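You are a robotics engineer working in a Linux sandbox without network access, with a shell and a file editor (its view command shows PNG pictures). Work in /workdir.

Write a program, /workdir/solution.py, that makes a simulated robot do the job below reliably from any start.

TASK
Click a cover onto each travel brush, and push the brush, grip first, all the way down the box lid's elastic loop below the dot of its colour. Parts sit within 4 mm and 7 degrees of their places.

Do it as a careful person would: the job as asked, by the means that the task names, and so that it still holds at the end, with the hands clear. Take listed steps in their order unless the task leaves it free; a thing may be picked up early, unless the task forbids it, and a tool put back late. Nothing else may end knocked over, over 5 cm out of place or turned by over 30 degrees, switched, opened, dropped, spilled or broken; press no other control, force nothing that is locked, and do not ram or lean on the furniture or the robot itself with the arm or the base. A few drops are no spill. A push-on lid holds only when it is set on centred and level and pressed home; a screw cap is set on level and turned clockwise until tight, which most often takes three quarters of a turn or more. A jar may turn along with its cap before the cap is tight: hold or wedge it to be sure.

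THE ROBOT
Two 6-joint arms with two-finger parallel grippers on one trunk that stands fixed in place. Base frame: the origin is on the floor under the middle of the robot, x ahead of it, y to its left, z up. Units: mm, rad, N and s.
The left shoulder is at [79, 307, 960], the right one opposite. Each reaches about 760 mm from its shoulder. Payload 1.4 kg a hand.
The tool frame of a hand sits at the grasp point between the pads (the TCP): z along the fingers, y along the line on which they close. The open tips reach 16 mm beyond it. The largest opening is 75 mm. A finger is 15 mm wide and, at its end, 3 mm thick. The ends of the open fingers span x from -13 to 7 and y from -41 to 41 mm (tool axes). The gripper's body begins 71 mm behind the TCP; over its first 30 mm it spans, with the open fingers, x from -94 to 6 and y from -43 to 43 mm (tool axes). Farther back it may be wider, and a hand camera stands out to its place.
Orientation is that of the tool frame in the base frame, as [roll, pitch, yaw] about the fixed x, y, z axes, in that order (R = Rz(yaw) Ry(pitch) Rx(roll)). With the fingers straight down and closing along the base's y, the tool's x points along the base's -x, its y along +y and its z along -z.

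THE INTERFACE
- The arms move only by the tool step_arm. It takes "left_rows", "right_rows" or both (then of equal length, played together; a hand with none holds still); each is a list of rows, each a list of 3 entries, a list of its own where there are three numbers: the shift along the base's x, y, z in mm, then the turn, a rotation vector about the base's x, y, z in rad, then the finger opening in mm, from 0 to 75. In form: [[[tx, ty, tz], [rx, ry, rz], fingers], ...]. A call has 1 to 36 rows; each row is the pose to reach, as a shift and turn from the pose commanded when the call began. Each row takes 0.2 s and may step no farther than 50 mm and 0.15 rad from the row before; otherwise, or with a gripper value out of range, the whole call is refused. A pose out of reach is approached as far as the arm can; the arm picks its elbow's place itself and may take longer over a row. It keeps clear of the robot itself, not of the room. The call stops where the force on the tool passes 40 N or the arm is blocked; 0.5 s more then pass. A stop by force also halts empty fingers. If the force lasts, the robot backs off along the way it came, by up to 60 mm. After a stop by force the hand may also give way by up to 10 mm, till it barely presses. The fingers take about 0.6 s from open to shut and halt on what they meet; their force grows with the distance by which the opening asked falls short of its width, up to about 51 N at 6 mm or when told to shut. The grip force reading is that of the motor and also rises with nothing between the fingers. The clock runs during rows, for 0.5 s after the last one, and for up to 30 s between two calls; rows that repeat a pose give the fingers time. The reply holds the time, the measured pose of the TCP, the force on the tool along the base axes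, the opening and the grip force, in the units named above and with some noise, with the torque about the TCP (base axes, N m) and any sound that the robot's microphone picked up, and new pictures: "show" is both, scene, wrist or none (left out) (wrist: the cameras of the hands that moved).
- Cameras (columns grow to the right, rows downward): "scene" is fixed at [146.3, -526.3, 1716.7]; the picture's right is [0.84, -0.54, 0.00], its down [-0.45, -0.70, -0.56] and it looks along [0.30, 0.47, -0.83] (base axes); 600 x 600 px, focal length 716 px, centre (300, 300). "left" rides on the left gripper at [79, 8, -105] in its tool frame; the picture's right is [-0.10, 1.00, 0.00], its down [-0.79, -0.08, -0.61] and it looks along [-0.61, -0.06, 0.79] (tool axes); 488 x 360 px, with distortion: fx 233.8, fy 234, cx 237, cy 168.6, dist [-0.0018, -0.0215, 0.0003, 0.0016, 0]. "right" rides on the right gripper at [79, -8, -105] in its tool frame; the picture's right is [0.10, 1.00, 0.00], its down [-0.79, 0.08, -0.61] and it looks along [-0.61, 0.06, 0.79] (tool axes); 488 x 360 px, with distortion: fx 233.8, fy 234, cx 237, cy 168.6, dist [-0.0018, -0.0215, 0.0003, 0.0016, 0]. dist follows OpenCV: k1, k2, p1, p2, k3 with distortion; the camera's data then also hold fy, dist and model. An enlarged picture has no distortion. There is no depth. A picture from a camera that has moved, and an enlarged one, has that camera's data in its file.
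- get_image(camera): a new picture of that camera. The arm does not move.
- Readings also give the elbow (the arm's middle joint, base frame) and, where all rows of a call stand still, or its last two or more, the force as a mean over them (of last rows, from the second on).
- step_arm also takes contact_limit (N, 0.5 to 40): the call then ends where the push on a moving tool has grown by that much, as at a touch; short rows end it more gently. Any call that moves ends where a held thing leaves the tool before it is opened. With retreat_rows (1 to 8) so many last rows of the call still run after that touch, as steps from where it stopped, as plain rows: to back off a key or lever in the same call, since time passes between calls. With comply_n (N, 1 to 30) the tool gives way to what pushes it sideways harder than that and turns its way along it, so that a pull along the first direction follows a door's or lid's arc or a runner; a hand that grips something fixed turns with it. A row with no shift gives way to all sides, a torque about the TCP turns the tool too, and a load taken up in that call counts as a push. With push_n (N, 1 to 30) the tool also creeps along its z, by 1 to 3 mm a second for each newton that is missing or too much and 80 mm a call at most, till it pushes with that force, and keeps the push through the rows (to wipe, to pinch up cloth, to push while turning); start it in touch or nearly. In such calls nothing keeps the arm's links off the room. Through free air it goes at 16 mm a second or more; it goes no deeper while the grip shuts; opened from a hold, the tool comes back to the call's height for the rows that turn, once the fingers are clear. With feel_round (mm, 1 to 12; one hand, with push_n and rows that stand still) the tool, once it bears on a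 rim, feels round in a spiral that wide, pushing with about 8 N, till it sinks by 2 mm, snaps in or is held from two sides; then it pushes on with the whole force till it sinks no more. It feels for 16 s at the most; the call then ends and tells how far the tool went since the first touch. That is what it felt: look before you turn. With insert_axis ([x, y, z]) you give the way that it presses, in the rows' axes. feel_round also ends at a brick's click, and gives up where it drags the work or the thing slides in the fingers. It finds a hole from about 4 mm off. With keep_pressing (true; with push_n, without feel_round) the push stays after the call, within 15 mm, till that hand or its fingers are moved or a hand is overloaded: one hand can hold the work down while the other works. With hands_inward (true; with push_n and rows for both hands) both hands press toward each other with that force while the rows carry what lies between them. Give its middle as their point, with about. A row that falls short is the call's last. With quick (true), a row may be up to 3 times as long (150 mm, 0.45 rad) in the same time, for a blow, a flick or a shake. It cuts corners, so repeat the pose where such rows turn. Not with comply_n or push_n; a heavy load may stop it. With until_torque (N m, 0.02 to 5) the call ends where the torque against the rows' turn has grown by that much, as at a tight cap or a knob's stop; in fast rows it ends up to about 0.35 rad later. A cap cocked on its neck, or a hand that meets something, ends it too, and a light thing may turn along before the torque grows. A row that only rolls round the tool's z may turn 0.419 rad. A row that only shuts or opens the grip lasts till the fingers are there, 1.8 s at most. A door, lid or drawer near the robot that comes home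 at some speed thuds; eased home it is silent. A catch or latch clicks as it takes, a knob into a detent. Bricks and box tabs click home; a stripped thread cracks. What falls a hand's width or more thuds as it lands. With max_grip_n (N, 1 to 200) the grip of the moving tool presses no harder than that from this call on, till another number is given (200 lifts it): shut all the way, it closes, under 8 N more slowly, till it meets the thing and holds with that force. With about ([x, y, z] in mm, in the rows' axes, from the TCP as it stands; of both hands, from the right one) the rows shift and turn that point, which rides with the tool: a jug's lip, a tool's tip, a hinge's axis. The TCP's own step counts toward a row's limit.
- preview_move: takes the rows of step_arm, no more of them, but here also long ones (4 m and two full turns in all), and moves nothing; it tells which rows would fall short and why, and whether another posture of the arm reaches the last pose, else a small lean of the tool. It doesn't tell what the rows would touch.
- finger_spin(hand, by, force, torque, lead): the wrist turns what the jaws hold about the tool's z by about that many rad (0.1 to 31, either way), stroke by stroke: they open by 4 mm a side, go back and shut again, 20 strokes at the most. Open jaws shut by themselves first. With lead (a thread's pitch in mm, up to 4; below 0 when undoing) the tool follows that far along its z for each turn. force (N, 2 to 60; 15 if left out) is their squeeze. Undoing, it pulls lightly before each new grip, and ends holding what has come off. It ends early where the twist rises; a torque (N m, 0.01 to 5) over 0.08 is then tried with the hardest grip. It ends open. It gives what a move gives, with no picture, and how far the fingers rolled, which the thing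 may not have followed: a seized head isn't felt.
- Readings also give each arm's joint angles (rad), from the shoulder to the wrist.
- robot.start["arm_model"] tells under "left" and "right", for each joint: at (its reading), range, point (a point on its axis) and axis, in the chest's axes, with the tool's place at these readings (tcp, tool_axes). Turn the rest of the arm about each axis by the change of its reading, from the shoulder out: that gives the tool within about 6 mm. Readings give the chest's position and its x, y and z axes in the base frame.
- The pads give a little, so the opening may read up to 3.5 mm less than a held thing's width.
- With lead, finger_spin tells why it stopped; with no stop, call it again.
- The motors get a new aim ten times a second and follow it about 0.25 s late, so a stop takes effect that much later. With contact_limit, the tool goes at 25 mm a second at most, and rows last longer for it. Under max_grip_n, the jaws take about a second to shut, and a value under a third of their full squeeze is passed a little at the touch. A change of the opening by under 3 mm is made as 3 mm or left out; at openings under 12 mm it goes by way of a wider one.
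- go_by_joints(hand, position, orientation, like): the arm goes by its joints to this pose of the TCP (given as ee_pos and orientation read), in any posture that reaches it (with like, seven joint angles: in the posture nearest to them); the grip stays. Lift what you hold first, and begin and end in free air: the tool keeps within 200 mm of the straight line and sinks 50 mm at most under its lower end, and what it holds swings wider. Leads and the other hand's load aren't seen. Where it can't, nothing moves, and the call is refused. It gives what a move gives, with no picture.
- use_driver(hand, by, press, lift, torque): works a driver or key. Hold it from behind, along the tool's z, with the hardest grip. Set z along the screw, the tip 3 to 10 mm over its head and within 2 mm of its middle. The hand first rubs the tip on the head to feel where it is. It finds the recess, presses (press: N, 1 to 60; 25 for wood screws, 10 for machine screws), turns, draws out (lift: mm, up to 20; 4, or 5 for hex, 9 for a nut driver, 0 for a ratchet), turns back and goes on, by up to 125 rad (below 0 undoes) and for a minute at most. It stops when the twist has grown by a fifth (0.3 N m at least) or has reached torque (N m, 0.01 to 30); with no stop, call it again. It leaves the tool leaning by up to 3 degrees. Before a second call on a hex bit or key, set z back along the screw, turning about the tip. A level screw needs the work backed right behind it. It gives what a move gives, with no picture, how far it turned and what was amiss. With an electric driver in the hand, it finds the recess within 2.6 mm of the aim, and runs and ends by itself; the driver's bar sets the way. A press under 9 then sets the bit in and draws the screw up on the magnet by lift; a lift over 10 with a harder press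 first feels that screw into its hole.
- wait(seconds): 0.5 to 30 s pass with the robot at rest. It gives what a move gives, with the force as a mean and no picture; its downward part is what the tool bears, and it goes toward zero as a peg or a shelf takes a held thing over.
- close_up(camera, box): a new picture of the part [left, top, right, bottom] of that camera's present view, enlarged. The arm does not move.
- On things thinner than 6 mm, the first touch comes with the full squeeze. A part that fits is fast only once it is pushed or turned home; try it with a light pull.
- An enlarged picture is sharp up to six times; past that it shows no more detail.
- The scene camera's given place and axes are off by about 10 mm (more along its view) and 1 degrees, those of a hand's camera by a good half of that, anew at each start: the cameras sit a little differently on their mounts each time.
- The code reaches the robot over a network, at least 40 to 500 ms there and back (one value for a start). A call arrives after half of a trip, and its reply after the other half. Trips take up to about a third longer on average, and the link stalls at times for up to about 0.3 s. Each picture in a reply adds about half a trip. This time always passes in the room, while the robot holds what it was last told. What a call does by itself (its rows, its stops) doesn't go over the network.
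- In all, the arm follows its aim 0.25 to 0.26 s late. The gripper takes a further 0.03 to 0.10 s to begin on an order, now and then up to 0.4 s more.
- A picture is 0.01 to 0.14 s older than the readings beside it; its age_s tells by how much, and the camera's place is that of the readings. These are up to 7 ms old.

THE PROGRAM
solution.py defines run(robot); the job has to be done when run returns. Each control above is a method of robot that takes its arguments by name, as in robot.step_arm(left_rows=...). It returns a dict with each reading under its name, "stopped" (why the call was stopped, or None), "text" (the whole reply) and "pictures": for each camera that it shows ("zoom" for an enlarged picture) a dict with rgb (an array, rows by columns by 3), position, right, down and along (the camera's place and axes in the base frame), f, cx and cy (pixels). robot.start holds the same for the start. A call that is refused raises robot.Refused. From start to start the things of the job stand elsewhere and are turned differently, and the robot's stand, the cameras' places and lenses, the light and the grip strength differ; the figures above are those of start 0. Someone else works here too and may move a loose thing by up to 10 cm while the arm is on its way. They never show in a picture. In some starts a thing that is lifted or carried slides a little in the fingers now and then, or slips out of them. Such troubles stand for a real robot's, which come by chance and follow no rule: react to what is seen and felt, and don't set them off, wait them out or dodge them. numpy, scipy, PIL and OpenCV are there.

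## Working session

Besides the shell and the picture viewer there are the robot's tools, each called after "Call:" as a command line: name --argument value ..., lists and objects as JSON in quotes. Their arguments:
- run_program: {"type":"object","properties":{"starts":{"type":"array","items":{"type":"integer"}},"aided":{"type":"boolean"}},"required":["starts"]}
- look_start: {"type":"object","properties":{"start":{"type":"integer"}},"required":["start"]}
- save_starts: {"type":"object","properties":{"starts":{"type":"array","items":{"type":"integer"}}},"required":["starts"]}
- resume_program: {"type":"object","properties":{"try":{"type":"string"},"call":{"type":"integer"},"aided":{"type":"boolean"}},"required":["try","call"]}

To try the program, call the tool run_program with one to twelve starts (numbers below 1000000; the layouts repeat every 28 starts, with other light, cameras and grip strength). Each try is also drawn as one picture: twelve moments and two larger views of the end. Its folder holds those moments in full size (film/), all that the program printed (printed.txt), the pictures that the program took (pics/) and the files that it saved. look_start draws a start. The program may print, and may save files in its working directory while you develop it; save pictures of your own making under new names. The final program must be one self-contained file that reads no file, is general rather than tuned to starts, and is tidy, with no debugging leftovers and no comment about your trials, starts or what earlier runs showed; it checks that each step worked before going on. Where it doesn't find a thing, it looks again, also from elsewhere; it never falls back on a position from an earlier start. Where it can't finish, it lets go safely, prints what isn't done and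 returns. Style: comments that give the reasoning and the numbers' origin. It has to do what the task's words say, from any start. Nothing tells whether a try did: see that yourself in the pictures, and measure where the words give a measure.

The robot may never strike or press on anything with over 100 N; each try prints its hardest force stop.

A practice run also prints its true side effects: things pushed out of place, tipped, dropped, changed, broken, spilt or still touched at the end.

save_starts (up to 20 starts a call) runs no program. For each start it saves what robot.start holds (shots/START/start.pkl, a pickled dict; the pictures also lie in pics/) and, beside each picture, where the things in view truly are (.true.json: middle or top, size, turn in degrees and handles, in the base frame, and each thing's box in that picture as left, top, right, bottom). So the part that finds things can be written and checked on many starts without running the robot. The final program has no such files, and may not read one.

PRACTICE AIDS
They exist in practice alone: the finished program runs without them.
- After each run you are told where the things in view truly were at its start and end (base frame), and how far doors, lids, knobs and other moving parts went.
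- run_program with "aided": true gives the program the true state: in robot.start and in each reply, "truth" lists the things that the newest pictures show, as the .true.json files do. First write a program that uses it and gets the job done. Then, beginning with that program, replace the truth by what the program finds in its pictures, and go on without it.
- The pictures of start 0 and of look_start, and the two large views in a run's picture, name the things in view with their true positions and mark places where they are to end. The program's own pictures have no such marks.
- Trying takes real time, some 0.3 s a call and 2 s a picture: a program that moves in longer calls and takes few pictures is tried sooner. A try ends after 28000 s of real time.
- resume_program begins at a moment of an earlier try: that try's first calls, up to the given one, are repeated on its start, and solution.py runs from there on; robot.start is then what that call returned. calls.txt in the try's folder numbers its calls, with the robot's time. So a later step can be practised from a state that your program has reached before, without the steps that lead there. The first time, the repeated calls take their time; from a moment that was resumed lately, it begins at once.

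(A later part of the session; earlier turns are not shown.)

```bash
cd /workdir && cat src/4_arm.py src/5_rig.py
```

```text
# ---------------------------------------------------------------- The arms

class Estimate:
    """One Kalman filter for all that is only roughly known: how each arm's readings err and
    where the things stand. Each sight of a thing from a hand improves both."""

    def __init__(self):
        self.x, self.cov, self.slices = np.zeros(0), np.zeros((0, 0)), {}

    def add(self, name, mean, deviation):
        n = len(self.x)
        self.slices[name] = slice(n, n + len(deviation))
        self.x = np.r_[self.x, np.zeros(len(deviation))]
        self.cov = np.pad(self.cov, (0, len(deviation)))
        self.reset(name, mean, deviation)

    def __getitem__(self, name):
        return self.x[self.slices[name]]

    def reset(self, name, mean, deviation):
        self.fade(name, 0.0, deviation)
        self.x[self.slices[name]] = mean

    def fade(self, name, keep, fresh):
        """Keep this share of a quantity and add a fresh, unknown part."""
        s = self.slices[name]
        self.x[s] *= keep
        self.cov[s] *= keep
        self.cov[:, s] *= keep
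        self.cov[s, s] += np.diag(np.square(fresh))

    def slope(self, miss):
        x, at, columns = self.x, miss(), []
        for step in np.eye(len(x)) * 1e-5:
            self.x = x + step
            columns.append((at - miss()) / 1e-5)
        self.x = x
        return at, np.array(columns).T

    def update(self, miss, noise, limit):
        """miss() gives seen minus expected. A sight more than limit deviations off is left out."""
        x0 = self.x.copy()
        for first in (True, False):
            r, H = self.slope(miss)
            r = r + H @ (self.x - x0)
            S = np.linalg.inv(H @ self.cov @ H.T + noise)
            if first and r @ S @ r > limit ** 2:
                return False
            gain = self.cov @ H.T @ S
            self.x = x0 + gain @ r
        keep = np.eye(len(x0)) - gain @ H
        self.cov = keep @ self.cov @ keep.T + gain @ noise @ gain.T
        return True


class Arm:
    """One arm. Poses given to it and by it are true ones, as far as the filter knows them;
    q are the angles of its links, on the scale of the readings."""
    USED = [0, 1, 3, 4, 5, 6]  # of the seven readings, the third belongs to no joint
    # These three were measured by moving each joint to and fro, free and against a load.
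    STIFFNESS = np.array([80, 80, 80, 10, 10, 10.0]) * 1000  # N mm / rad
    PLAY = np.array([3.2, 1.15, 0.4, 0.0, 2.2, 0.8]) / 1000  # backlash to either side
    JERK = np.array([1.0, 2.5, 2.5, 1.5, 1.5, 1.5]) / 1000  # scatter of a step from rest
    WOBBLE = np.r_[[0.8] * 3, [0.004] * 3]  # what offsets and sag leave unexplained of the tool's pose

    def __init__(self, rig, hand):
        self.rig, self.hand, self.est = rig, hand, rig.est
        start = rig.robot.start
        model, chest = start['arm_model'][hand], np.array(start['chest position'])
        self.zero, self.range, points, axes = (np.array(model[key])[self.USED] for key in ('at', 'range', 'point', 'axis'))
        self.points, self.axes = points + chest, unit(axes)
        self.tool = Pose(model['tcp'] + chest, Rotation.from_matrix(np.transpose(model['tool_axes'])).as_matrix())
        self.q = np.array(start[hand + '_joint angles'])[self.USED]
        self.read(start)
        self.command, self.opening, self.seen_from = self.motors, 75, self.reading
        self.extra = np.zeros((2, 6))  # friction beyond the usual, going up and going down
        self.load = self.seat = None  # the kind of part held, and its frame in the tool frame
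        self.retreat = None
        picture = start['pictures'][hand]
        axes = Rotation.from_matrix(np.c_[picture['right'], picture['down'], picture['along']]).as_matrix()
        self.mount = self.reading.inv() * Pose(picture['position'], axes)
        self.lens = picture['f'], np.array([picture['cx'], picture['cy']]), np.array(picture['rgb'].shape[1::-1])
        # Offsets of about 2 degrees in each joint make up the 2 to 6 degrees stated for the tool.
        self.est.add(hand + ' zero', 0, [0.035] * 5 + [0.05])
        self.est.add(hand + ' sag', [0.004, 0.017, 0.005], [0.004, 0.006, 0.005])
        self.est.add(hand + ' mount', 0, [0.005] * 3)
        self.est.add(hand + ' wobble', 0, self.WOBBLE)

    @property
    def other(self):
        return self.rig.left if self is self.rig.right else self.rig.right

    @property
    def empty(self):
        return self.gap < 7  # a part is 11.7 thick, and the pads give by 3.5 at most

    def read(self, reply):
        get = lambda key: np.array(reply[f'{self.hand}_{key}'], float)
        self.reading = Pose(get('ee_pos'), Rotation.from_euler('xyz', get('orientation')).as_matrix())
        self.motors = self.angles(self.reading, get('joint angles')[self.USED])[0]
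        self.q = np.clip(self.q, self.motors - self.PLAY, self.motors + self.PLAY)
        self.gap = float(get('finger_gap'))

    def chain(self, q):
        """The tool's pose and Jacobian at these joint angles."""
        R, t, points, axes = np.eye(3), np.zeros(3), [], []
        for angle, point, axis in zip(q - self.zero, self.points, self.axes):
            points.append(R @ point + t)
            axes.append(R @ axis)
            R = R @ rv(axis * angle)
            t = points[-1] - R @ point
        pose = Pose(t, R) * self.tool
        return pose, np.r_[np.cross(axes, pose.p - points).T, np.transpose(axes)]

    def angles(self, pose, q, margin=0.0):
        """Damped least squares from q; also gives what is missing (mm, with 1 rad as 200 mm)."""
        w = np.array([1, 1, 1, 200, 200, 200.0])
        for _ in range(60):
            at, J = self.chain(q)
            miss, J = pose.minus(at) * w, J * w[:, None]
            step = np.linalg.solve(J.T @ J + 30 * np.eye(6), J.T @ miss)
            last, q = q, np.clip(q + step / max(1, abs(step).max() / 0.4), *(self.range + [margin, -margin]).T)
            if norm(q - last) < 1e-5:
                break
        return q, norm(miss)

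    def bias(self, q):
        """True minus read angles: fixed offsets, and sag by the hand's lever (per 500 mm)."""
        levers = self.chain(q)[1][2, 1:4] / 500
        return self.est[self.hand + ' zero'] - np.r_[0, self.est[self.hand + ' sag'] * levers, 0, 0]

    def wobble(self):
        d = self.est[self.hand + ' wobble']
        return Pose(d[:3], rv(d[3:]))

    def pose(self, q=None):
        q = self.q if q is None else q
        return self.chain(q + self.bias(q))[0] * self.wobble()

    def part(self):
        """The frame of the part that the hand holds."""
        return self.pose() * self.seat

    def camera(self, q=None):
        return self.pose(q) * self.mount.moved(np.r_[0, 0, 0, self.est[self.hand + ' mount']], TIP)

    def solve(self, pose, q=None, margin=0.06):
        """The angles at which the tool truly has this pose, and by how much it falls short."""
        q = self.q if q is None else q
        true, miss = self.angles(pose * self.wobble().inv(), q + self.bias(q), margin)
        return true - self.bias(true - self.bias(true)), miss

    def reaches(self, poses, margin=0.14):
        """With room in each joint for friction and for what later sights may correct."""
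        return all(self.solve(pose, margin=margin)[1] < 1 for pose in poses)

    def heading(self, point):
        d = point - self.points[0]
        return np.degrees(np.arctan2(d[1], d[0]))

    def band(self, q):
        """How far each joint trails its command; the shoulder's friction grows with the reach."""
        radius = norm((self.chain(q)[0].p - self.points[0])[:2])
        return np.array([8, 0.052 * radius, 17, 23, 20, 15]) / 1000 + self.PLAY

    def lead(self, q, sign):
        return sign * (self.band(q) + np.where(sign > 0, self.extra[0], self.extra[1]))

    def learn(self, sign, before):
        """Take in how far the joints that have just moved trail their commands."""
        trailed = np.clip((self.command - self.q) * sign - self.band(self.q), -0.015, 0.015)
        for j in np.nonzero((self.q - before) * sign > 0.002)[0]:
            k = int(sign[j] < 0)
            self.extra[k, j] += 0.4 * (trailed[j] - self.extra[k, j])

    def strain(self, q, force):
        """By how much the command must lie beyond q to press with this force."""
        return self.chain(q)[1][:3].T @ force / self.STIFFNESS

    def send(self, commands, **options):
        """Play joint commands as rows, adding rows to stay well within 50 mm and 0.15 rad a row."""
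        path, last = [], self.command
        for q in np.clip(commands, *(self.range + [0.005, -0.005]).T):
            d = self.chain(q)[0].minus(self.chain(last)[0])
            n = int(np.ceil(max(0.1, norm(d[:3]) / 36, norm(d[3:]) / 0.11, abs(q - last).max() / 0.12)))
            path += [last + (q - last) * (i + 1) / n for i in range(n)]
            last = q
        begin = self.chain(self.command)[0]
        steps = [self.chain(q)[0].minus(begin) for q in path[:36]]
        rows = [[d[:3].tolist(), d[3:].tolist(), float(self.opening)] for d in steps]
        reply = self.rig.call('step_arm', **{self.hand + '_rows': rows}, **options)
        self.command = path[:36][-1]
        if reply['stopped'] or 'out of reach' in reply['text']:
            self.resync(reply)
        if reply['stopped']:
            raise Trouble(f"the {self.hand} arm was stopped: {reply['stopped']}")
        return self.send(path[36:], **options) if path[36:] else reply

    def resync(self, reply):
        """Rows count from the robot's own aim, which a stop leaves unknown. Going by joints to
        where the arm already is sets the aim there without moving."""
        self.command = self.motors
        position, orientation, like = (reply[f'{self.hand}_{key}'] for key in ('ee_pos', 'orientation', 'joint angles'))
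        try:
            self.rig.call('go_by_joints', hand=self.hand, position=position, orientation=orientation, like=like)
        except self.rig.robot.Refused:
            pass

    def follow(self, path, **options):
        """Go through joint angles, each joint's command leading by its friction."""
        commands, last, lead, sign, turned = [], self.q, self.command - self.q, np.zeros(6), self.q
        for q in path:
            moving = np.clip(abs(q - last) / 0.004, 0, 1)
            lead = lead * (1 - moving) + moving * self.lead(q, np.sign(q - last))
            turned = np.where(np.sign(q - last) == sign, turned, last)
            commands.append(q + lead)
            sign, last = np.sign(q - last), q
        self.q = np.where(abs(turned - last) > 0.015, turned, self.q)  # the side on which the play ends up
        reply = self.send(commands + commands[-1:] * 2, **options)
        self.learn(sign, turned)
        return reply

    def line(self, goal, step=20.0, **options):
        """Go straight to a pose, by step mm a row."""
        begin, path = self.pose(), [self.q]
        d = goal.minus(begin)
        n = int(np.ceil(max(0.1, norm(d[:3]) / step, norm(d[3:]) / 0.08)))
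        for i in range(n):
            q, miss = self.solve(begin.toward(goal, (i + 1) / n), path[-1])
            path.append(q)
        if miss > 3:
            raise Trouble(f'the {self.hand} arm cannot reach')
        return self.follow(path[1:], **options)

    def swing(self, corners):
        """Go through these joint angles, easing in and out of each leg."""
        path, last = [], self.q
        for q in corners:
            n = int(np.ceil(abs(q - last).max() / 0.07)) + 2
            path += [last + (q - last) * s for s in (1 - np.cos(np.linspace(0, np.pi, n + 1)[1:])) / 2]
            last = q
        return self.follow(path)

    def settle(self, goal, at=(0, 0, 0), loose=(0, 0, 0), mm=0.7, degrees=1.0, rounds=10):
        """Close in on a pose against friction, till the tool point `at` is within mm of its goal.
        Shifts along and turns about the direction `loose` count for a quarter. A joint that starts
        from rest jerks, so each round moves as few joints as will do."""
        goal, last = self.chain(self.solve(goal)[0])[0], np.zeros(6)
        W = np.kron(np.diag([1 / mm, 1 / rad(degrees)]), np.eye(3) - 0.75 * np.outer(loose, loose))
        for _ in range(rounds):
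            here, J = self.chain(self.q)
            miss = W @ goal.minus(here, at)
            if max(norm(miss[:3]), norm(miss[3:])) < 1:
                return
            J[:3] += np.cross(J[3:].T, here.R @ np.array(at, float)).T
            J = W @ J
            price, choices = 0.15 * (norm(J.T) * self.JERK) ** 2 + 0.01, []
            for bits in range(1, 64):
                on, step = (bits >> np.arange(6) & 1) > 0, np.zeros(6)
                step[on] = np.linalg.lstsq(J[:, on], miss, rcond=None)[0]
                choices.append((norm(J @ step - miss) ** 2 + price @ on, bits, step))
            step = min(choices)[2]
            sign, before = np.sign(step), self.q
            anew = self.q + step + self.lead(self.q, sign) - 0.003 * sign  # rather short than past
            onward = self.command + sign * np.maximum(abs(step), 0.0015)
            self.send([np.where(sign == 0, (self.q + self.command) / 2, np.where(sign == last, onward, anew))] * 3)
            self.learn(sign, before)
            last = sign

    def grip(self, opening):
        self.opening = opening
        return self.send([self.command] * 5)

    def frames(self, pose, points):
        """Would the camera have these points in its picture, past the robot's own stand?"""
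        f, centre, size = self.lens
        camera = pose * self.mount
        q = camera.inv()(points)
        uv = centre + f * q[:, :2] / np.maximum(q[:, 2:], 1)
        rays = np.linspace(camera.p, points, 20).reshape(-1, 3)
        return np.all((uv > 0) & (uv < size)) and distance_to(rays, [PLATFORM]) > 5

    def look(self, points=None, margin=20, mask=True):
        """An undistorted picture, enlarged to these points with a margin (mm) round them."""
        f, centre, size = self.lens
        corner, extent = np.zeros(2), size
        if points is not None:
            q = self.camera().inv()(points)
            depth = np.maximum(q[:, 2:], 30)
            low, high = (np.clip(centre + pick(f * (q[:, :2] + m) / depth, 0), 0, size)
                         for pick, m in ((np.min, -margin), (np.max, margin)))
            extent = size * np.clip(((high - low) / size).max(), 1 / 6, 1)  # sharp up to six times
            corner = np.clip((low + high - extent) / 2, 0, size - extent)
        reply = self.rig.call('close_up', camera=self.hand, box=np.r_[corner, corner + extent].tolist())
        view = View(reply['pictures']['zoom'], self.camera())
        if mask:
            for body in hand_bodies(self.gap):
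                view.hide(self.pose()(body))
            if view.cam.p[0] < PLATFORM[1][0]:  # from farther ahead, it cannot be in the way
                view.hide(grid(*zip(*PLATFORM)))
        return view

    def calibrate(self):
        """Find where the camera truly sits, from the open fingertips in its picture."""
        model = lambda sketch: draw_fingers(sketch, self.gap)
        depths = [np.r_[self.mount.R[:, 2] * d, 0, 0, 0] for d in range(-20, 21, 5)]
        tips = [np.array([[6, y, 13.2], [-15, y, 2]]) for y in (-self.gap / 2, self.gap / 2)]
        for groups, margin, span in (([np.concatenate(tips)], 25, 60), (tips, 8, 10)):
            views = [self.look(self.pose()(points), margin, mask=False) for points in groups]
            for view in views:
                view.cam = self.mount
            fit = locate(views, model, Pose(), TIP, [10] * 3 + [0.008] * 3, span, depths, 8)
            if fit.score < 0.6:
                return False
            self.mount = fit.pose.inv() * self.mount
        return True


# ---------------------------------------------------------------- Moving among the things and seeing them

def slant(seat):
    """Angle between the fingers and a held part's lower end."""
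    return np.degrees(np.arctan2(-seat.R[0, 2], -seat.R[2, 2]))


def seated(angle, height, at):
    """A part's frame in the tool frame: its point at this height lies at the tool point `at`."""
    R = aimed(angle).T
    return Pose(at - R @ (height * Z), R)


def held_at(seat):
    """The height on a held part at which the pads have it."""
    return seat.inv()(TIP / 2)[2]


def hue(colour):
    r, g, b = colour
    return np.arctan2(np.sqrt(3) * (g - b), 2 * r - g - b)


def fit_part(view, kind, pose, height, deviations, low=-GRIP):
    """Fit a part near this pose; the deviations hold for its point at this height, along its
    own axes. Leans of up to two deviations are tried, and for a bare brush each size of tuft."""
    leans = [0.04 * np.arange(-n, n + 1) for n in np.round(np.array(deviations[3:5]) / 0.02 - 0.1)]
    turns = [np.r_[0, 0, 0, pose.R @ lean] for lean in grid(*leans, [0])]
    span = min(100, 3 * max(deviations[:3]) * view.f / norm(pose(height * Z) - view.cam.p))
    fits = [locate([view], lambda sketch: draw_part(sketch, kind, low, size), pose, height * Z,
                   spread_in(pose.R, deviations), span, turns) for size in range(4 if kind == 'brush' else 1)]
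    best = max(fits, key=lambda fit: fit.score)
    best.variant = fits.index(best)
    return best


class Rig:
    """The two arms and what is known of the things before them."""
    PARK = {'left': Pose([260, 380, 1010], aimed(5, 10)), 'right': Pose([300, -320, 1010], aimed(5))}
    NAMES = {'stand': 'brush stand', 'pegs': 'peg block', 'lid': 'box'}

    def __init__(self, robot):
        self.robot, self.est = robot, Estimate()
        self.left, self.right = Arm(self, 'left'), Arm(self, 'right')
        self.est.add('table', 740, [8.0])
        self.est.add('slope', rad(35), [0.03])  # of the open lid
        for name in self.NAMES:
            self.est.add(name, 0, [50, 50, 0.3])  # x, y and turn; set when the thing is found
        self.known = set()
        self.holds = {'stand': ['brush'] * 4, 'pegs': ['cover'] * 4, 'lid': [None] * 4}

    def call(self, name, **arguments):
        reply = getattr(self.robot, name)(**arguments)
        if 'left_ee_pos' in reply:
            self.left.read(reply)
            self.right.read(reply)
        return reply

    def arm_for(self, name):
        return self.left if name == 'stand' else self.right

    def frame(self, name):
        x, y, turn = self.est['lid' if name == 'tray' else name]
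        pose = Pose([x, y, self.est['table'][0]], rv(Z * turn))
        return pose * Pose(HINGE * Z, rv(-Y * self.est['slope'][0])) if name == 'lid' else pose

    def model(self, name):
        return draw_lid if name == 'lid' else lambda sketch: draw_block(sketch, name, self.holds[name])

    def corners(self, name):
        return self.frame(name)(grid((0, 219), (-88, 88), [0]) if name == 'lid' else grid((-35, 35), (-85, 85), (0, 100)))

    def standing(self, name, k, heading, height=None):
        """The frame of a part upright at place k of a block, with its mouth at this height."""
        at = self.frame(name)(place(k) + (MOUTH[name] if height is None else height) * Z)
        return along(at, Z, ahead(heading))

    def obstacles(self):
        """The frame and the boxes of each thing that has been found."""
        names = sorted(self.known) + ['tray'] * ('lid' in self.known)
        return [(self.frame(name), boxes(name, self.holds.get(name))) for name in names]

    def room(self, points):
        """The least distance of these points from the table and all on it."""
        # While a thing's place is unknown it may be anywhere; the lid's edge, 170 up, is the highest.
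        above = points[:, 2].min() - self.est['table'][0] - (0 if len(self.known) == 3 else 170)
        platform = distance_to(points, [PLATFORM]) - 8  # the robot keeps this much off its own stand
        return min(above, platform, *(distance_to(frame.inv()(points), b) for frame, b in self.obstacles()))

    def clearance(self, arm, pose, opening=None):
        """The room round the hand and its load."""
        points = hand_points(max(arm.opening, 10) if opening is None else opening, arm.mount.p)
        if arm.load:
            points = np.r_[points, arm.seat(axis_points(arm.load, 16))]
        return self.room(pose(points))

    def fits(self, arm, poses, room, opening=None):
        return all(self.clearance(arm, pose, opening) >= room for pose in poses) and arm.reaches(poses)

    def travel(self, arm, goal):
        """Go to a pose directly or by the lowest arch that passes 15 mm over everything.
        Less room is allowed only close to an end that has less itself."""
        end, miss = arm.solve(goal)
        if miss > 3:
            raise Trouble(f'the {arm.hand} arm cannot reach')
        here = arm.pose()
        ends = [(pose.p, max(0, self.clearance(arm, pose))) for pose in (here, goal)]

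        def free(q):
            pose = arm.pose(q)
            return self.clearance(arm, pose) > min(15, *(room - 2 + 0.2 * norm(pose.p - p) for p, room in ends))

        for level in min(here.p[2], goal.p[2]) + np.arange(0, 276, 25):
            a, b = (arm.solve(pose + Z * (level - pose.p[2]), q)[0] if level > pose.p[2] else q
                    for pose, q in ((here, arm.q), (goal, end)))
            if level > 1050 or all(free(q) for q in np.linspace(a, b, 20)):
                break
        arm.swing([a] * (a is not arm.q) + [b] * (b is not end) + [end])

    def park(self, arm):
        if norm(arm.pose().p - self.PARK[arm.hand].p) > 30:
            self.travel(arm, self.PARK[arm.hand])

    def regard(self, arm, point, distance, side=0, steepest=20):
        """Bring the hand's camera to where it sees a point from as steeply above as the arm
        reaches. The fingers point 20 degrees lower, which keeps them out of the way."""
        self.park(arm.other)
        for farther, lean in itertools.product((1, 1.25), range(steepest, 86, 5)):
            heading = arm.heading(point) + side
            R = aimed(lean - 20, heading)
            goal = Pose(point - farther * distance * aimed(lean, heading)[:, 2] - R @ arm.mount.p, R)
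            if self.fits(arm, [goal], 20) and arm.frames(goal, [point - 40 * X]):
                return self.travel(arm, goal)
        if steepest > 0:
            return self.regard(arm, point, distance, side, steepest - 20)
        raise Trouble(f'the {arm.hand} hand cannot get a view')

    def hover(self, arm, x, y):
        """Bring the hand high over a spot, as steep as the wrist allows."""
        poses = [Pose([x, y, 1005], aimed(tilt)) for tilt in range(0, 31, 5)]
        self.travel(arm, next((pose for pose in poses if arm.reaches([pose])), poses[-1]))

    def view(self, arm, points=None, margin=20):
        """A picture in which what the hand holds is left out."""
        view = arm.look(points, margin)
        if arm.load:
            view.hide(arm.part()(grid((-8, 8), (-7, 7), np.add(ENDS[arm.load], (-2, 2)))))
        return view

    def sight(self, arm, name, wide=False):
        """Look at a thing from where the hand is and take the sight into the filter."""
        about = 90 * X if name == 'lid' else 35 * Z
        view, pose = self.view(arm, self.corners(name), 45 if wide else 12), self.frame(name)
        ray = pose(about) - view.cam.p
        depths, turns = (np.linspace(-0.08, 0.08, 5), range(-24, 25, 4)) if wide else ((-0.03, 0, 0.03), (-3, 0, 3))
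        variants = [np.r_[ray * d, Z * rad(a)] for d in depths for a in turns]
        span = min(120, (60 if wide else 30) * view.f / norm(ray))
        fit = locate([view], self.model(name), pose, about, [40, 40, 40, 0.1, 0.1, 0.3], span, variants, 8 if wide else 3)
        if fit.score < 0.66:
            return None
        # The unexplained part of the arm's error is new after about 100 mm of travel.
        far = arm.reading.minus(arm.seen_from)
        keep = np.exp(-(norm(far[:3]) + 200 * norm(far[3:])) / 100)
        self.est.fade(arm.hand + ' wobble', keep, arm.WOBBLE * np.sqrt(1.02 - keep ** 2))
        arm.seen_from = arm.reading
        self.est.fade(name, 1, [0.15, 0.15, 0.001])
        miss = lambda: fit.pose.minus(view.cam * arm.camera().inv() * self.frame(name), about)
        noise = fit.cov + np.diag([0.2] * 3 + [0.002] * 3) ** 2
        if not self.est.update(miss, noise, 6.0):  # too far off for the arm to be at fault: it was moved
            self.est.reset(name, [*fit.pose.p[:2], np.arctan2(fit.pose.R[1, 0], fit.pose.R[0, 0])], [30, 30, 0.2])
            if not self.est.update(miss, noise, 7.0):
                return None
        return fit

    def check(self, arm, name):
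        """Look at a thing again before the hand comes closer: someone may have moved it."""
        before = self.corners(name)
        fit = self.sight(arm, name) or self.sight(arm, name, wide=True)
        if not fit:
            self.known.discard(name)
        if not fit or norm(self.corners(name) - before).max() > 30:
            raise Trouble(f'the {self.NAMES[name]} is not where it was')
        return fit

    def candidates(self, view, name):
        """Places and turns at which a view from above shows a patch of wood of the thing's size."""
        cell, height = 4.0, HINGE if name == 'lid' else 20.0
        x, y = np.meshgrid(np.arange(100, 900, cell), np.arange(-600, 600, cell))
        uv = view.project(np.stack([x, y, 0 * x + self.est['table'][0] + height], -1))
        r, _, b = np.moveaxis(view.sample(view.rgb, uv).astype(float) + 4, -1, 0)
        seen, warmth = view.sees(uv), np.log(r / b)
        wood = seen * np.where(warmth > np.percentile(warmth[seen], 30) + 0.25, 1.0, -1.0)  # warmer than the table
        long, wide = (420, 176) if name == 'lid' else (70, 170)
        i, j = np.meshgrid(*[np.arange(-60, 61) * cell] * 2)
        found = []
        for turn in rad(np.arange(-48, 49, 6)):
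            u, v = i * np.cos(turn) + j * np.sin(turn), j * np.cos(turn) - i * np.sin(turn)
            out = np.maximum(abs(u) - long / 2, abs(v) - wide / 2)
            inside, ring = out < 0, (out > 6) & (out < 30)
            fill = cv2.filter2D(wood, -1, inside / inside.sum() - ring / ring.sum(), borderType=cv2.BORDER_CONSTANT)
            found += [(fill[k], x[k], y[k], turn) for k in peaks(fill, 0.3)]
        return apart(found, 70, 4)

    def find(self, name):
        """Search for a thing from above its side of the table, from several places if need be."""
        arm, y = self.arm_for(name), {'stand': 190, 'pegs': -280, 'lid': -50}[name]
        self.park(arm.other)
        arm.opening = arm.opening if arm.load else 75
        for dx, dy in ((0, 0), (-70, -70), (70, 0), (-30, 90), (0, -130)):
            self.hover(arm, 300 + dx, y + dy)
            for at in self.candidates(self.view(arm), name):
                self.est.reset(name, at, [40, 40, 0.3])
                if self.sight(arm, name, wide=True):
                    return self.known.add(name)
        raise Trouble(f'the {self.NAMES[name]} was not found')

    def calibrate(self, arm):
        """The fingertips need a plain ground to show against, so several spots are tried."""
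        for dx, dy in ((0, 0), (60, 40), (-50, -40), (100, -60), (0, 80)):
            self.hover(arm, 300 + dx, dy + (190 if arm is self.left else -280))
            if arm.calibrate():
                return
        raise Trouble(f'the {arm.hand} fingertips were not seen')

    def measure(self, arm, kind, pose, height, deviations, low=-GRIP, own=False):
        """Look for a part near this pose. own: it is the one in this hand."""
        ends, margin = pose(np.outer(np.maximum(ENDS[kind], low), Z)), 10 + 2 * max(deviations[:3])
        view = arm.look(ends, margin) if own else self.view(arm, ends, margin)
        return fit_part(view, kind, pose, height, deviations, low)

    def check_load(self, arm):
        """See how the part lies in the fingers now; it can slide and turn only in the pads' plane.
        Its sides match even after a long slide, so it is the ends that call for a wider search."""
        if arm.empty:
            raise Trouble(f'the {arm.hand} hand is empty')
        measure = lambda *deviations: self.measure(arm, arm.load, arm.part(), held_at(arm.seat), deviations, own=True)
        ends = lambda fit: fit.share('cover.', 'grip.', 'seam')
        fit = measure(1.5, 0.4, 3, 0.01, 0.03, 0.001)
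        if ends(fit) < 0.6:
            wider = measure(5, 0.5, 9, 0.015, 0.15, 0.001)
            fit = wider if wider.score > fit.score + 0.06 else fit
        if fit.hits.sum() < 0.6 * len(fit.hits) + 3:
            raise Trouble(f'the part in the {arm.hand} hand was not seen')
        seen, end, before = arm.pose().inv() * fit.pose, ENDS[arm.load][0], arm.seat
        arm.seat = seated(slant(seen), end, seen(end * Z))
        if norm(arm.seat.p - before.p) > 10 or abs(slant(arm.seat) - slant(before)) > 10:
            raise Trouble(f'the part has slid in the {arm.hand} hand')  # the step needs planning anew
        return fit
```

```bash
cd /workdir && cat src/6_job.py
```

```text
# ---------------------------------------------------------------- The steps of the job

OPEN = 28  # clears a part by 8 mm a side, yet the fingers pass between its neighbours
STANDING = [0.8, 0.8, 1.2, 0.04, 0.04, 0.001]  # deviations at a part's foot: hole and peg let it lean by 5 degrees
SIDE_HEIGHT = 14.0  # a side grip here ends just above the loop, and leaves the top to the other hand


def top_seat(angle):
    """The grip near the cover's top, from above and aslant, so that the camera sees its mouth."""
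    return seated(angle, COVER - 20, np.array([-1, 0, 4.0]))


def side_seat(angle):
    """The grip with the very tips, which then reach barely deeper than the part itself."""
    return seated(angle, SIDE_HEIGHT, 9.0 * Z)


class Steps(Rig):
    """Each step checks its own outcome and raises Trouble if that is not as it should be. Before a
    hand goes into a tight place, its `retreat` is set to the pose to which it can back out."""

    def __init__(self, robot):
        super().__init__(robot)
        self.hues = [None] * 4  # of the dots
        self.butts = [None] * 4  # how far up the lid the brush in each loop begins
        self.unsure = set(self.NAMES)  # things whose contents have to be looked at

    # ---- Taking stock

    def take_stock(self, name):
        """See what each of a thing's four places holds. A surprise takes a second view to be believed."""
        arm = self.arm_for(name)
        arm = arm.other if arm.load else arm
        arm.opening = 75  # the places then show between the fingers
        readings = [self.holds[name]]
        for side in (0, -15, 15, -8, 8):
            self.regard(arm, self.frame(name)(90 * X if name == 'lid' else 70 * Z), 280, side, 35 if name == 'lid' else 45)
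            fit = self.check(arm, name)
            reading = [self.read_loop(fit, k) if name == 'lid' else self.read_place(name, fit, k) for k in range(4)]
            if reading in readings and 'hidden' not in reading:
                self.holds[name] = reading
                return self.unsure.discard(name)
            readings.append(reading)
        raise Trouble(f'what the {self.NAMES[name]} holds was not made out')

    def read_place(self, name, block, k):
        pose, low = block.pose * Pose(place(k) + MOUTH[name] * Z), TOP[name] - MOUTH[name]
        if block.view.colour(pose(axis_points('cover', 12))) is None:
            return 'hidden'
        kinds = [('cover', 'cover')] if name == 'pegs' else [('covered', 'cover'), ('brush', 'brush')]
        return next((kind for kind, tag in kinds if fit_part(block.view, kind, pose, low, STANDING, low).share(tag) > 0.6), None)

    def read_loop(self, lid, k):
        """A loop is done when a brush of its dot's colour lies under its black band, within 3 mm of
        the wall (4 are allowed). The brush is found on the loop's own line, and so is in line with it,
        by the change of colour at the seam times the drop from brass to lining at the cover's top."""
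        view, patch = lid.view, grid((-1, 0, 1), (-3, -1.5, 0, 1.5, 3), [0])
        at = lambda j, u, n: lid.pose(place(j, LOOP_PITCH) + np.multiply.outer(u, X)[..., None, :] + n * Z + patch)
        for j in range(4):
            dot = view.colour(at(j, DOT, FLOOR))
            if dot is not None and self.hues[j] is None:
                self.hues[j] = hue(dot)
        butts, back = np.arange(WALL - 3, LOOP_MOUTH - 2, 0.5), FLOOR + 1.5 * RADIUS
        tone = lambda h: view.sample(view.tones, view.project(at(k, butts + GRIP + h, back))).mean(1)
        contrast = norm(tone(-2) - tone(2)) * ((tone(COVER - 3) - tone(COVER + 2)) @ [1, 0, 1])
        self.butts[k] = butt = butts[contrast.argmax()]
        band, grip, top = (view.colour(at(k, u, back)) for u in (35, butt + GRIP - 4, butt + GRIP + COVER))
        if band is None or grip is None or top is None or None in self.hues:
            return 'hidden'
        if contrast.max() < 0.05 or band.max() > 0.6 * grip.max():  # a brush gives 0.1 to 0.5, bare lining 0.02
            return None
        return 'home' if butt < WALL + 3 and self.loop_for(grip) == k else 'amiss'

    def loop_for(self, colour):
        """The loop under the dot whose hue is nearest to this colour's."""
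        if colour is None:
            raise Trouble("the grip's colour was not seen")
        return int(np.argmax(np.cos(np.array(self.hues) - hue(colour))))

    def brushes(self):
        """The bare brushes in the stand, the farthest from the right arm first."""
        far = lambda k: -norm(self.standing('stand', k, 0).p - self.right.points[0])
        return sorted((k for k in range(4) if self.holds['stand'][k] == 'brush'), key=far)

    # ---- Gripping

    def close_in(self, arm, kind, part, seat, deviations, height, low=-GRIP):
        """From close by, bring the open fingers round a part that should be at this pose, till a
        new look moves it by less than the pads' room, and grip it."""
        arm.retreat = (part * seat.inv()).back(32)
        for attempt in range(4):
            fit = self.measure(arm, kind, part, height, deviations, low)
            if fit.share('cover') < 0.45:
                raise Trouble(f'the {arm.hand} hand did not see the part that it was to take')
            miss = norm(fit.pose.minus(part, held_at(seat) * Z)[:3])
            part = along(fit.pose.p, fit.pose.R[:, 2], part.R[:, 0])
            if attempt == 3 or attempt and miss < 1.2:
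                break
            if not attempt:
                arm.line(part * seat.inv(), 8)
            arm.settle(part * seat.inv(), TIP, part.R[:, 2], 0.8, 1.5)
        arm.grip(0)
        if arm.empty:
            raise Trouble(f'the {arm.hand} hand gripped nothing')
        seen, height = arm.pose().inv() * part, held_at(seat)
        arm.load, arm.seat, arm.retreat = kind, seated(slant(seen), height, seen(height * Z) * [1, 0, 1]), None

    def approach(self, arm, kind, part, seat, distance):
        """Grip a part whose place is known only roughly, so that the first look is from well back."""
        arm.opening = OPEN
        self.travel(arm, (part * seat.inv()).back(distance))
        for mm, lean in ((2.5, 0.025), (8, 0.05)):
            fit = self.measure(arm, kind, part, held_at(seat), [mm, mm, mm + 1.5, lean, lean, 0.001])
            if fit.share('cover') > 0.5:
                break
        else:
            raise Trouble(f'the {arm.hand} hand did not see the part that it was to take')
        part = along(fit.pose.p, fit.pose.R[:, 2], part.R[:, 0])
        arm.line((part * seat.inv()).back(30), 10)
        self.close_in(arm, kind, part, seat, [2, 2, 4, 0.02, 0.02, 0.001], held_at(seat))

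    def let_go(self, arm, shift, opening=OPEN):
        arm.load, arm.retreat = None, arm.pose() + shift
        arm.grip(opening)
        arm.line(arm.retreat, 8)
        arm.retreat = None

    def heading_for(self, arm, name, k, seat):
        """A heading from which the hand sees and reaches the cover at place k, or None."""
        straight = arm.heading(self.standing(name, k, 0).p)
        for heading in straight + np.array([0, 10, -10, 20, -20, 30, -30, 40, -40, 50, -50]):
            part = self.standing(name, k, heading)
            goal = part * seat.inv()
            if arm.frames(goal.back(32), part(axis_points('cover'))) and self.fits(
                    arm, [goal, goal.back(32), goal + 110 * Z], 6, OPEN):
                return heading
        return None

    def take_top(self, arm, name, k, seat, heading):
        """Grip the cover that stands at place k. The first look is from above the parts' tops."""
        goal = lambda: self.standing(name, k, heading) * seat.inv()
        lookout, arm.opening = goal() * Pose([20, 0, -60]) + 30 * Z, OPEN
        if self.fits(arm, [lookout], 12) and arm.frames(lookout, [self.standing(name, k, 0, 0).p]):
            self.travel(arm, lookout)
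        else:
            self.regard(arm, self.frame(name)(50 * Z), 200)
        self.check(arm, name)
        self.travel(arm, goal().back(32))
        self.check(arm, name)
        low = TOP[name] - MOUTH[name]
        self.close_in(arm, self.holds[name][k], self.standing(name, k, heading), seat, STANDING, low, low)
        arm.load, self.holds[name][k] = 'cover', None if name == 'pegs' else 'brush'
        part, pivot = arm.part(), Pose((low - 8) * Z)
        arm.retreat = arm.pose() + 75 * Z
        if norm(part.R[:2, 2]) > rad(2):  # drawn out aslant, it would wedge and take the block along
            upright = along((part * pivot).p, Z, part.R[:, 0]) * pivot.inv() * arm.seat.inv()
            arm.line(upright, 2)
            arm.settle(upright, arm.seat(pivot.p), Z, 1.5, 1.5, 2)

    def lift(self, arm, name, begin, height):
        """Draw a part straight up, slowly for the 30 mm till it is free: the light blocks follow
        any pull aside, and may end up a few mm off."""
        arm.retreat = begin + height * Z
        self.est.fade(name, 1, [1.5, 1.5, 0.015])
        for h in (10, 20, 30):
            arm.line(begin + h * Z, 2.5)
        arm.line(arm.retreat, 10)
        arm.retreat = None

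    # ---- Covering

    def within_reach(self, arm, k, seat, spare):
        heading = arm.heading(self.standing('stand', k, 0).p)
        return arm.reaches([self.standing('stand', k, heading, h) * seat.inv() + spare * ahead(heading) for h in (58, 125)])

    def fetch_cover(self):
        """Flatter fingers reach farther but see less of the brush, so steep grips come first. If
        none of them reaches the farthest brush, a nearer one serves to pass the cover on."""
        arm, brushes, steep = self.right, self.brushes(), (30, 25, 35, 20, 40)
        plans = [(angle, brushes[:1], 25) for angle in steep]
        plans += [(angle, brushes, spare) for spare in (25, 0) for angle in (*steep, 45, 50, 55, 60)]
        self.park(self.left)
        for (angle, targets, spare), k in itertools.product(plans, (3, 2, 1, 0)):
            seat = top_seat(angle)
            if self.holds['pegs'][k] and any(self.within_reach(arm, j, seat, spare) for j in targets):
                heading = self.heading_for(arm, 'pegs', k, seat)
                if heading is not None:
                    self.take_top(arm, 'pegs', k, seat, heading)
                    self.lift(arm, 'pegs', arm.pose(), 110)
                    return self.check_load(arm)
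        raise Trouble('no cover can be brought to a brush')

    def stand_off(self, arm, pose, heading, points):
        """The pose drawn back just so far that the camera has these points in view, or None.
        It also steps aside, so that the held cover does not hide them."""
        back = -ahead(heading + 15 * np.sign(arm.mount.p[1]))
        poses = (pose + distance * back for distance in range(15, 260, 10))
        return next((p for p in poses if arm.frames(p, points) and self.fits(arm, [p], 8)), None)

    def catch_tip(self, arm, at_tip):
        """Take the cover's mouth down past the brush's tip. Elbow and wrist jerk the mouth by up to
        6 mm as they start, more than its bore allows, so this bit is done on an arc, by the shoulder
        alone. A touch deflects the hand forward, so the arc keeps just to the near side of the tip."""
        q = arm.solve(at_tip + Z)[0]
        down = -np.eye(6)[1] / arm.chain(q)[1][2, 1]  # the shoulder's turn for 1 mm
        start, end = arm.pose(q - 7 * down), arm.pose(q + 11 * down)
        arm.line(start + 6 * Z, 10)
        arm.retreat = at_tip + 18 * Z
        arm.settle(start, arm.seat.p, Z)
        left = 18.0
        for _ in range(3):
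            arm.follow(arm.q + np.outer(np.linspace(0.25, 1, 4), left * down))
            left = (arm.pose().p - end.p)[2]
            if norm(arm.pose(arm.q + left * down).minus(end, arm.seat.p)[:2]) > 4:
                break
            if left < 3:
                return
            left += 2
        raise Trouble("the cover's mouth missed the brush's tip")

    def set_cover(self, arm):
        """Lower the held cover over the farthest bare brush that this arm reaches."""
        k = next((k for spare in (15, 0) for k in self.brushes() if self.within_reach(arm, k, arm.seat, spare)), None)
        if k is None:
            raise Trouble(f'no brush is within reach of the {arm.hand} arm')
        heading = arm.heading(self.standing('stand', k, 0).p)
        slot = lambda h: self.standing('stand', k, heading, h)
        self.park(arm.other)
        lookout = self.stand_off(arm, slot(135) * arm.seat.inv(), heading, [slot(0).p - 40 * ahead(heading)])
        if lookout:
            self.travel(arm, lookout)
        else:
            self.regard(arm, self.frame('stand')(50 * Z), 230)
        self.check(arm, 'stand')
        self.check_load(arm)
        over = slot(124) * arm.seat.inv()  # the longest tuft ends 110 over the table
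        self.travel(arm, self.stand_off(arm, over, heading, [slot(45).p]) or over)
        self.check_load(arm)
        low = TOP['stand'] - MOUTH['stand']
        fit = self.measure(arm, 'brush', slot(MOUTH['stand']), low, np.add(STANDING, [0.7, 0.7, 0.3, 0, 0, 0]), low)
        if fit.score < 0.5:
            raise Trouble('the brush was not seen')
        upright = lambda point: along(point, Z, ahead(heading)) * arm.seat.inv()
        self.catch_tip(arm, upright(fit.pose(brush_profile(fit.variant)[-1][0] * Z)))
        seated_pose = upright(fit.pose(low * Z) - low * Z)  # on the way down, the cover rights a leaning brush
        for above in (30, 19, 8):
            arm.line(seated_pose + above * Z, 4)
            arm.settle(seated_pose + above * Z, arm.seat.p, Z, 1.5, 2.0, 2)
            if (arm.pose().p - seated_pose.p)[2] > above + 9:  # friction alone holds the arm back by up to 5 mm
                raise Trouble('the cover did not go over the brush')
        if arm is self.left:
            arm.line(seated_pose + 2 * Z, 2)
            return self.click(k)
        self.holds['stand'][k] = 'covered'
        self.let_go(arm, -45 * arm.pose().R[:, 2])  # it slides down the last few mm by itself

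    def take_cover(self):
        """The left hand takes the cover that rests on a brush, to click it there or to pass it on."""
        arm, k = self.left, self.holds['stand'].index('covered')
        self.park(self.right)
        for spare, angle in itertools.product((25, 0), (20, 25, 30, 35, 40)):
            seat = top_seat(angle)
            if all(self.within_reach(arm, j, seat, spare) for j in [k] + self.brushes()):
                heading = self.heading_for(arm, 'stand', k, seat)
                if heading is not None:
                    self.take_top(arm, 'stand', k, seat, heading)
                    if self.brushes()[0] == k:
                        return self.click(k)
                    self.lift(arm, 'stand', arm.pose(), 72)
                    return self.identify(arm, k)
        raise Trouble('the left hand cannot get at the cover')

    def click(self, k):
        """Press the gripped cover home, harder step by step till it is heard to snap (push fits take
        up to 25 N, friction a few more). The soft arm bends by 15 mm, so it is eased before lifting."""
        arm = self.left
        rest, begin = arm.q, arm.pose()
        for force in (8, 14, 19, 24, 28, 32):
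            q = arm.solve(begin + Z * (arm.pose().p[2] - begin.p[2] - 1))[0]
            if 'snap' in arm.send([q + arm.strain(q, -force * Z)] * 4)['text']:
                break
        arm.send(arm.command + np.outer((0.3, 0.6, 0.8, 1, 1), rest - arm.command))
        self.lift(arm, 'stand', begin, 120)
        self.identify(arm, k)

    def identify(self, arm, k):
        """Did the brush come up with the cover? Only a cover that has clicked lifts it."""
        self.check_load(arm)
        if self.measure(arm, 'covered', arm.part(), 0, [0.4] * 3 + [0.004] * 3, own=True).share('grip') > 0.55:
            arm.load, self.holds['stand'][k] = 'covered', None

    # ---- Stowing

    def in_lid(self, k, u, n):
        """In the lid's frame, a brush in line with loop k, its butt at x = u and its axis at z = n."""
        return Pose(place(k, LOOP_PITCH) + [u + GRIP, 0, n], rv(Y * np.pi / 2))

    def at_loop(self, k, u, n, seat):
        return self.frame('lid') * self.in_lid(k, u, n) * seat.inv()

    def reaches_loop(self, k, seat, margin=0.14):
        return self.right.reaches([self.at_loop(k, u, n, seat) for u, n in ((0, -7), (58, -7), (60, 25))], margin)

    def seat_for(self, k):
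        """The side grip for loop k: the nearer the box, the steeper the right hand's fingers may be."""
        for seat in map(side_seat, range(90, 121, 4)):
            if self.reaches_loop(k, seat):
                return seat
        raise Trouble('the loop is out of reach')

    def meeting(self, giver, seat):
        """How the part is to be held out so that the other hand can take it with this seat: its frames
        as the giver and the taker face it. The spot is over the box, so nothing can fall off the table."""
        taker, at = giver.other, [np.clip(self.est['lid'][0] - 190, 330, 420), -20, 985]
        for between, tilt, heading in itertools.product((80, 100, 120, 140), (50, 70, 30, 90), (55, 30, 80, 5)):
            part = Pose(at, rv(Z * rad(heading)) @ rv(Y * rad(tilt))) * Pose(-SIDE_HEIGHT * Z)
            faced = {self.right: part, self.left: part * Pose(R=rv(-Z * rad(between)))}
            gives, takes = faced[giver] * giver.seat.inv(), faced[taker] * seat.inv()
            if self.fits(giver, [gives], 30) and self.fits(taker, [takes, takes.back(90)], 30, OPEN):
                hand, points = cKDTree(gives(hand_points(12, giver.mount.p))), hand_points(OPEN, taker.mount.p)
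                room = 5 + 0.08 * norm(points)  # errors of angle count for more behind the fingers
                if all((hand.query(takes.back(d)(points))[0] > room).all() for d in (0, 30, 60)):
                    return faced[giver], faced[taker]
        raise Trouble('the hands cannot meet')

    def hand_over(self, giver, seat):
        taker = giver.other
        given, taken = self.meeting(giver, seat)
        self.park(taker)
        self.travel(giver, given * giver.seat.inv())
        self.check_load(giver)
        self.approach(taker, giver.load, along(giver.part().p, giver.part().R[:, 2], taken.R[:, 0]), seat, 90)
        self.let_go(giver, -55 * giver.pose().R[:, 2], 34)
        self.park(giver)

    def push_in(self, k):
        """Lay the brush on the lining just above loop k, looking again at each stage."""
        arm = self.right
        goal = lambda u, n: self.at_loop(k, u, n, arm.seat)
        self.park(self.left)
        self.travel(arm, goal(40, 75))
        self.check(arm, 'lid')
        arm.line(goal(50, 20), 12)
        self.check_load(arm)
        self.check(arm, 'lid')
        # As low as the brush or the fingertips allow: the loop has 1 mm of room over the lining.
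        level = FLOOR + max(RADIUS + 0.8, self.overhang(arm.seat) + 0.3)
        arm.retreat = goal(50, 20)
        arm.line(goal(48, level + 3), 4)
        arm.settle(goal(47, level + 1), arm.seat(-GRIP * Z), mm=1.0)
        self.check_load(arm)
        self.check(arm, 'lid')
        arm.settle(goal(46, level), arm.seat(-GRIP * Z), mm=0.8, rounds=5)
        self.push_home(k, level)

    def overhang(self, seat):
        """How far the fingertips reach past a held part's axis."""
        return seat.inv()([[6, 0, 15], [-5, 0, 15]])[:, 0].max()

    def push_home(self, k, level):
        """Slide the brush down the lid, aiming on by what the last stage lagged. The last aims
        lie beyond the wall, so that the butt surely comes up against it."""
        arm, lid, lag, above = self.right, self.frame('lid'), 0.0, self.right.retreat
        arm.retreat = self.at_loop(k, LOOP_MOUTH + 8, level, arm.seat)
        for u in (36, 28, 18, WALL, WALL - 3, WALL - 6):
            arm.line(self.at_loop(k, u - lag, level, arm.seat), 2)
            butt = lid.inv()(arm.part()(-GRIP * Z))[0]
            if u < 30 and butt > LOOP_MOUTH - 2.5:
                arm.retreat = above
                raise Trouble('the brush did not enter the loop')
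            lag = np.clip(lag + butt - max(u, WALL), 0, 14)
        arm.send([arm.q] * 3)  # stop pushing
        self.holds['lid'][k] = 'home'
        self.unsure.add('lid')
        self.let_go(arm, lid.R @ [-10, 0, 55], 24)
```

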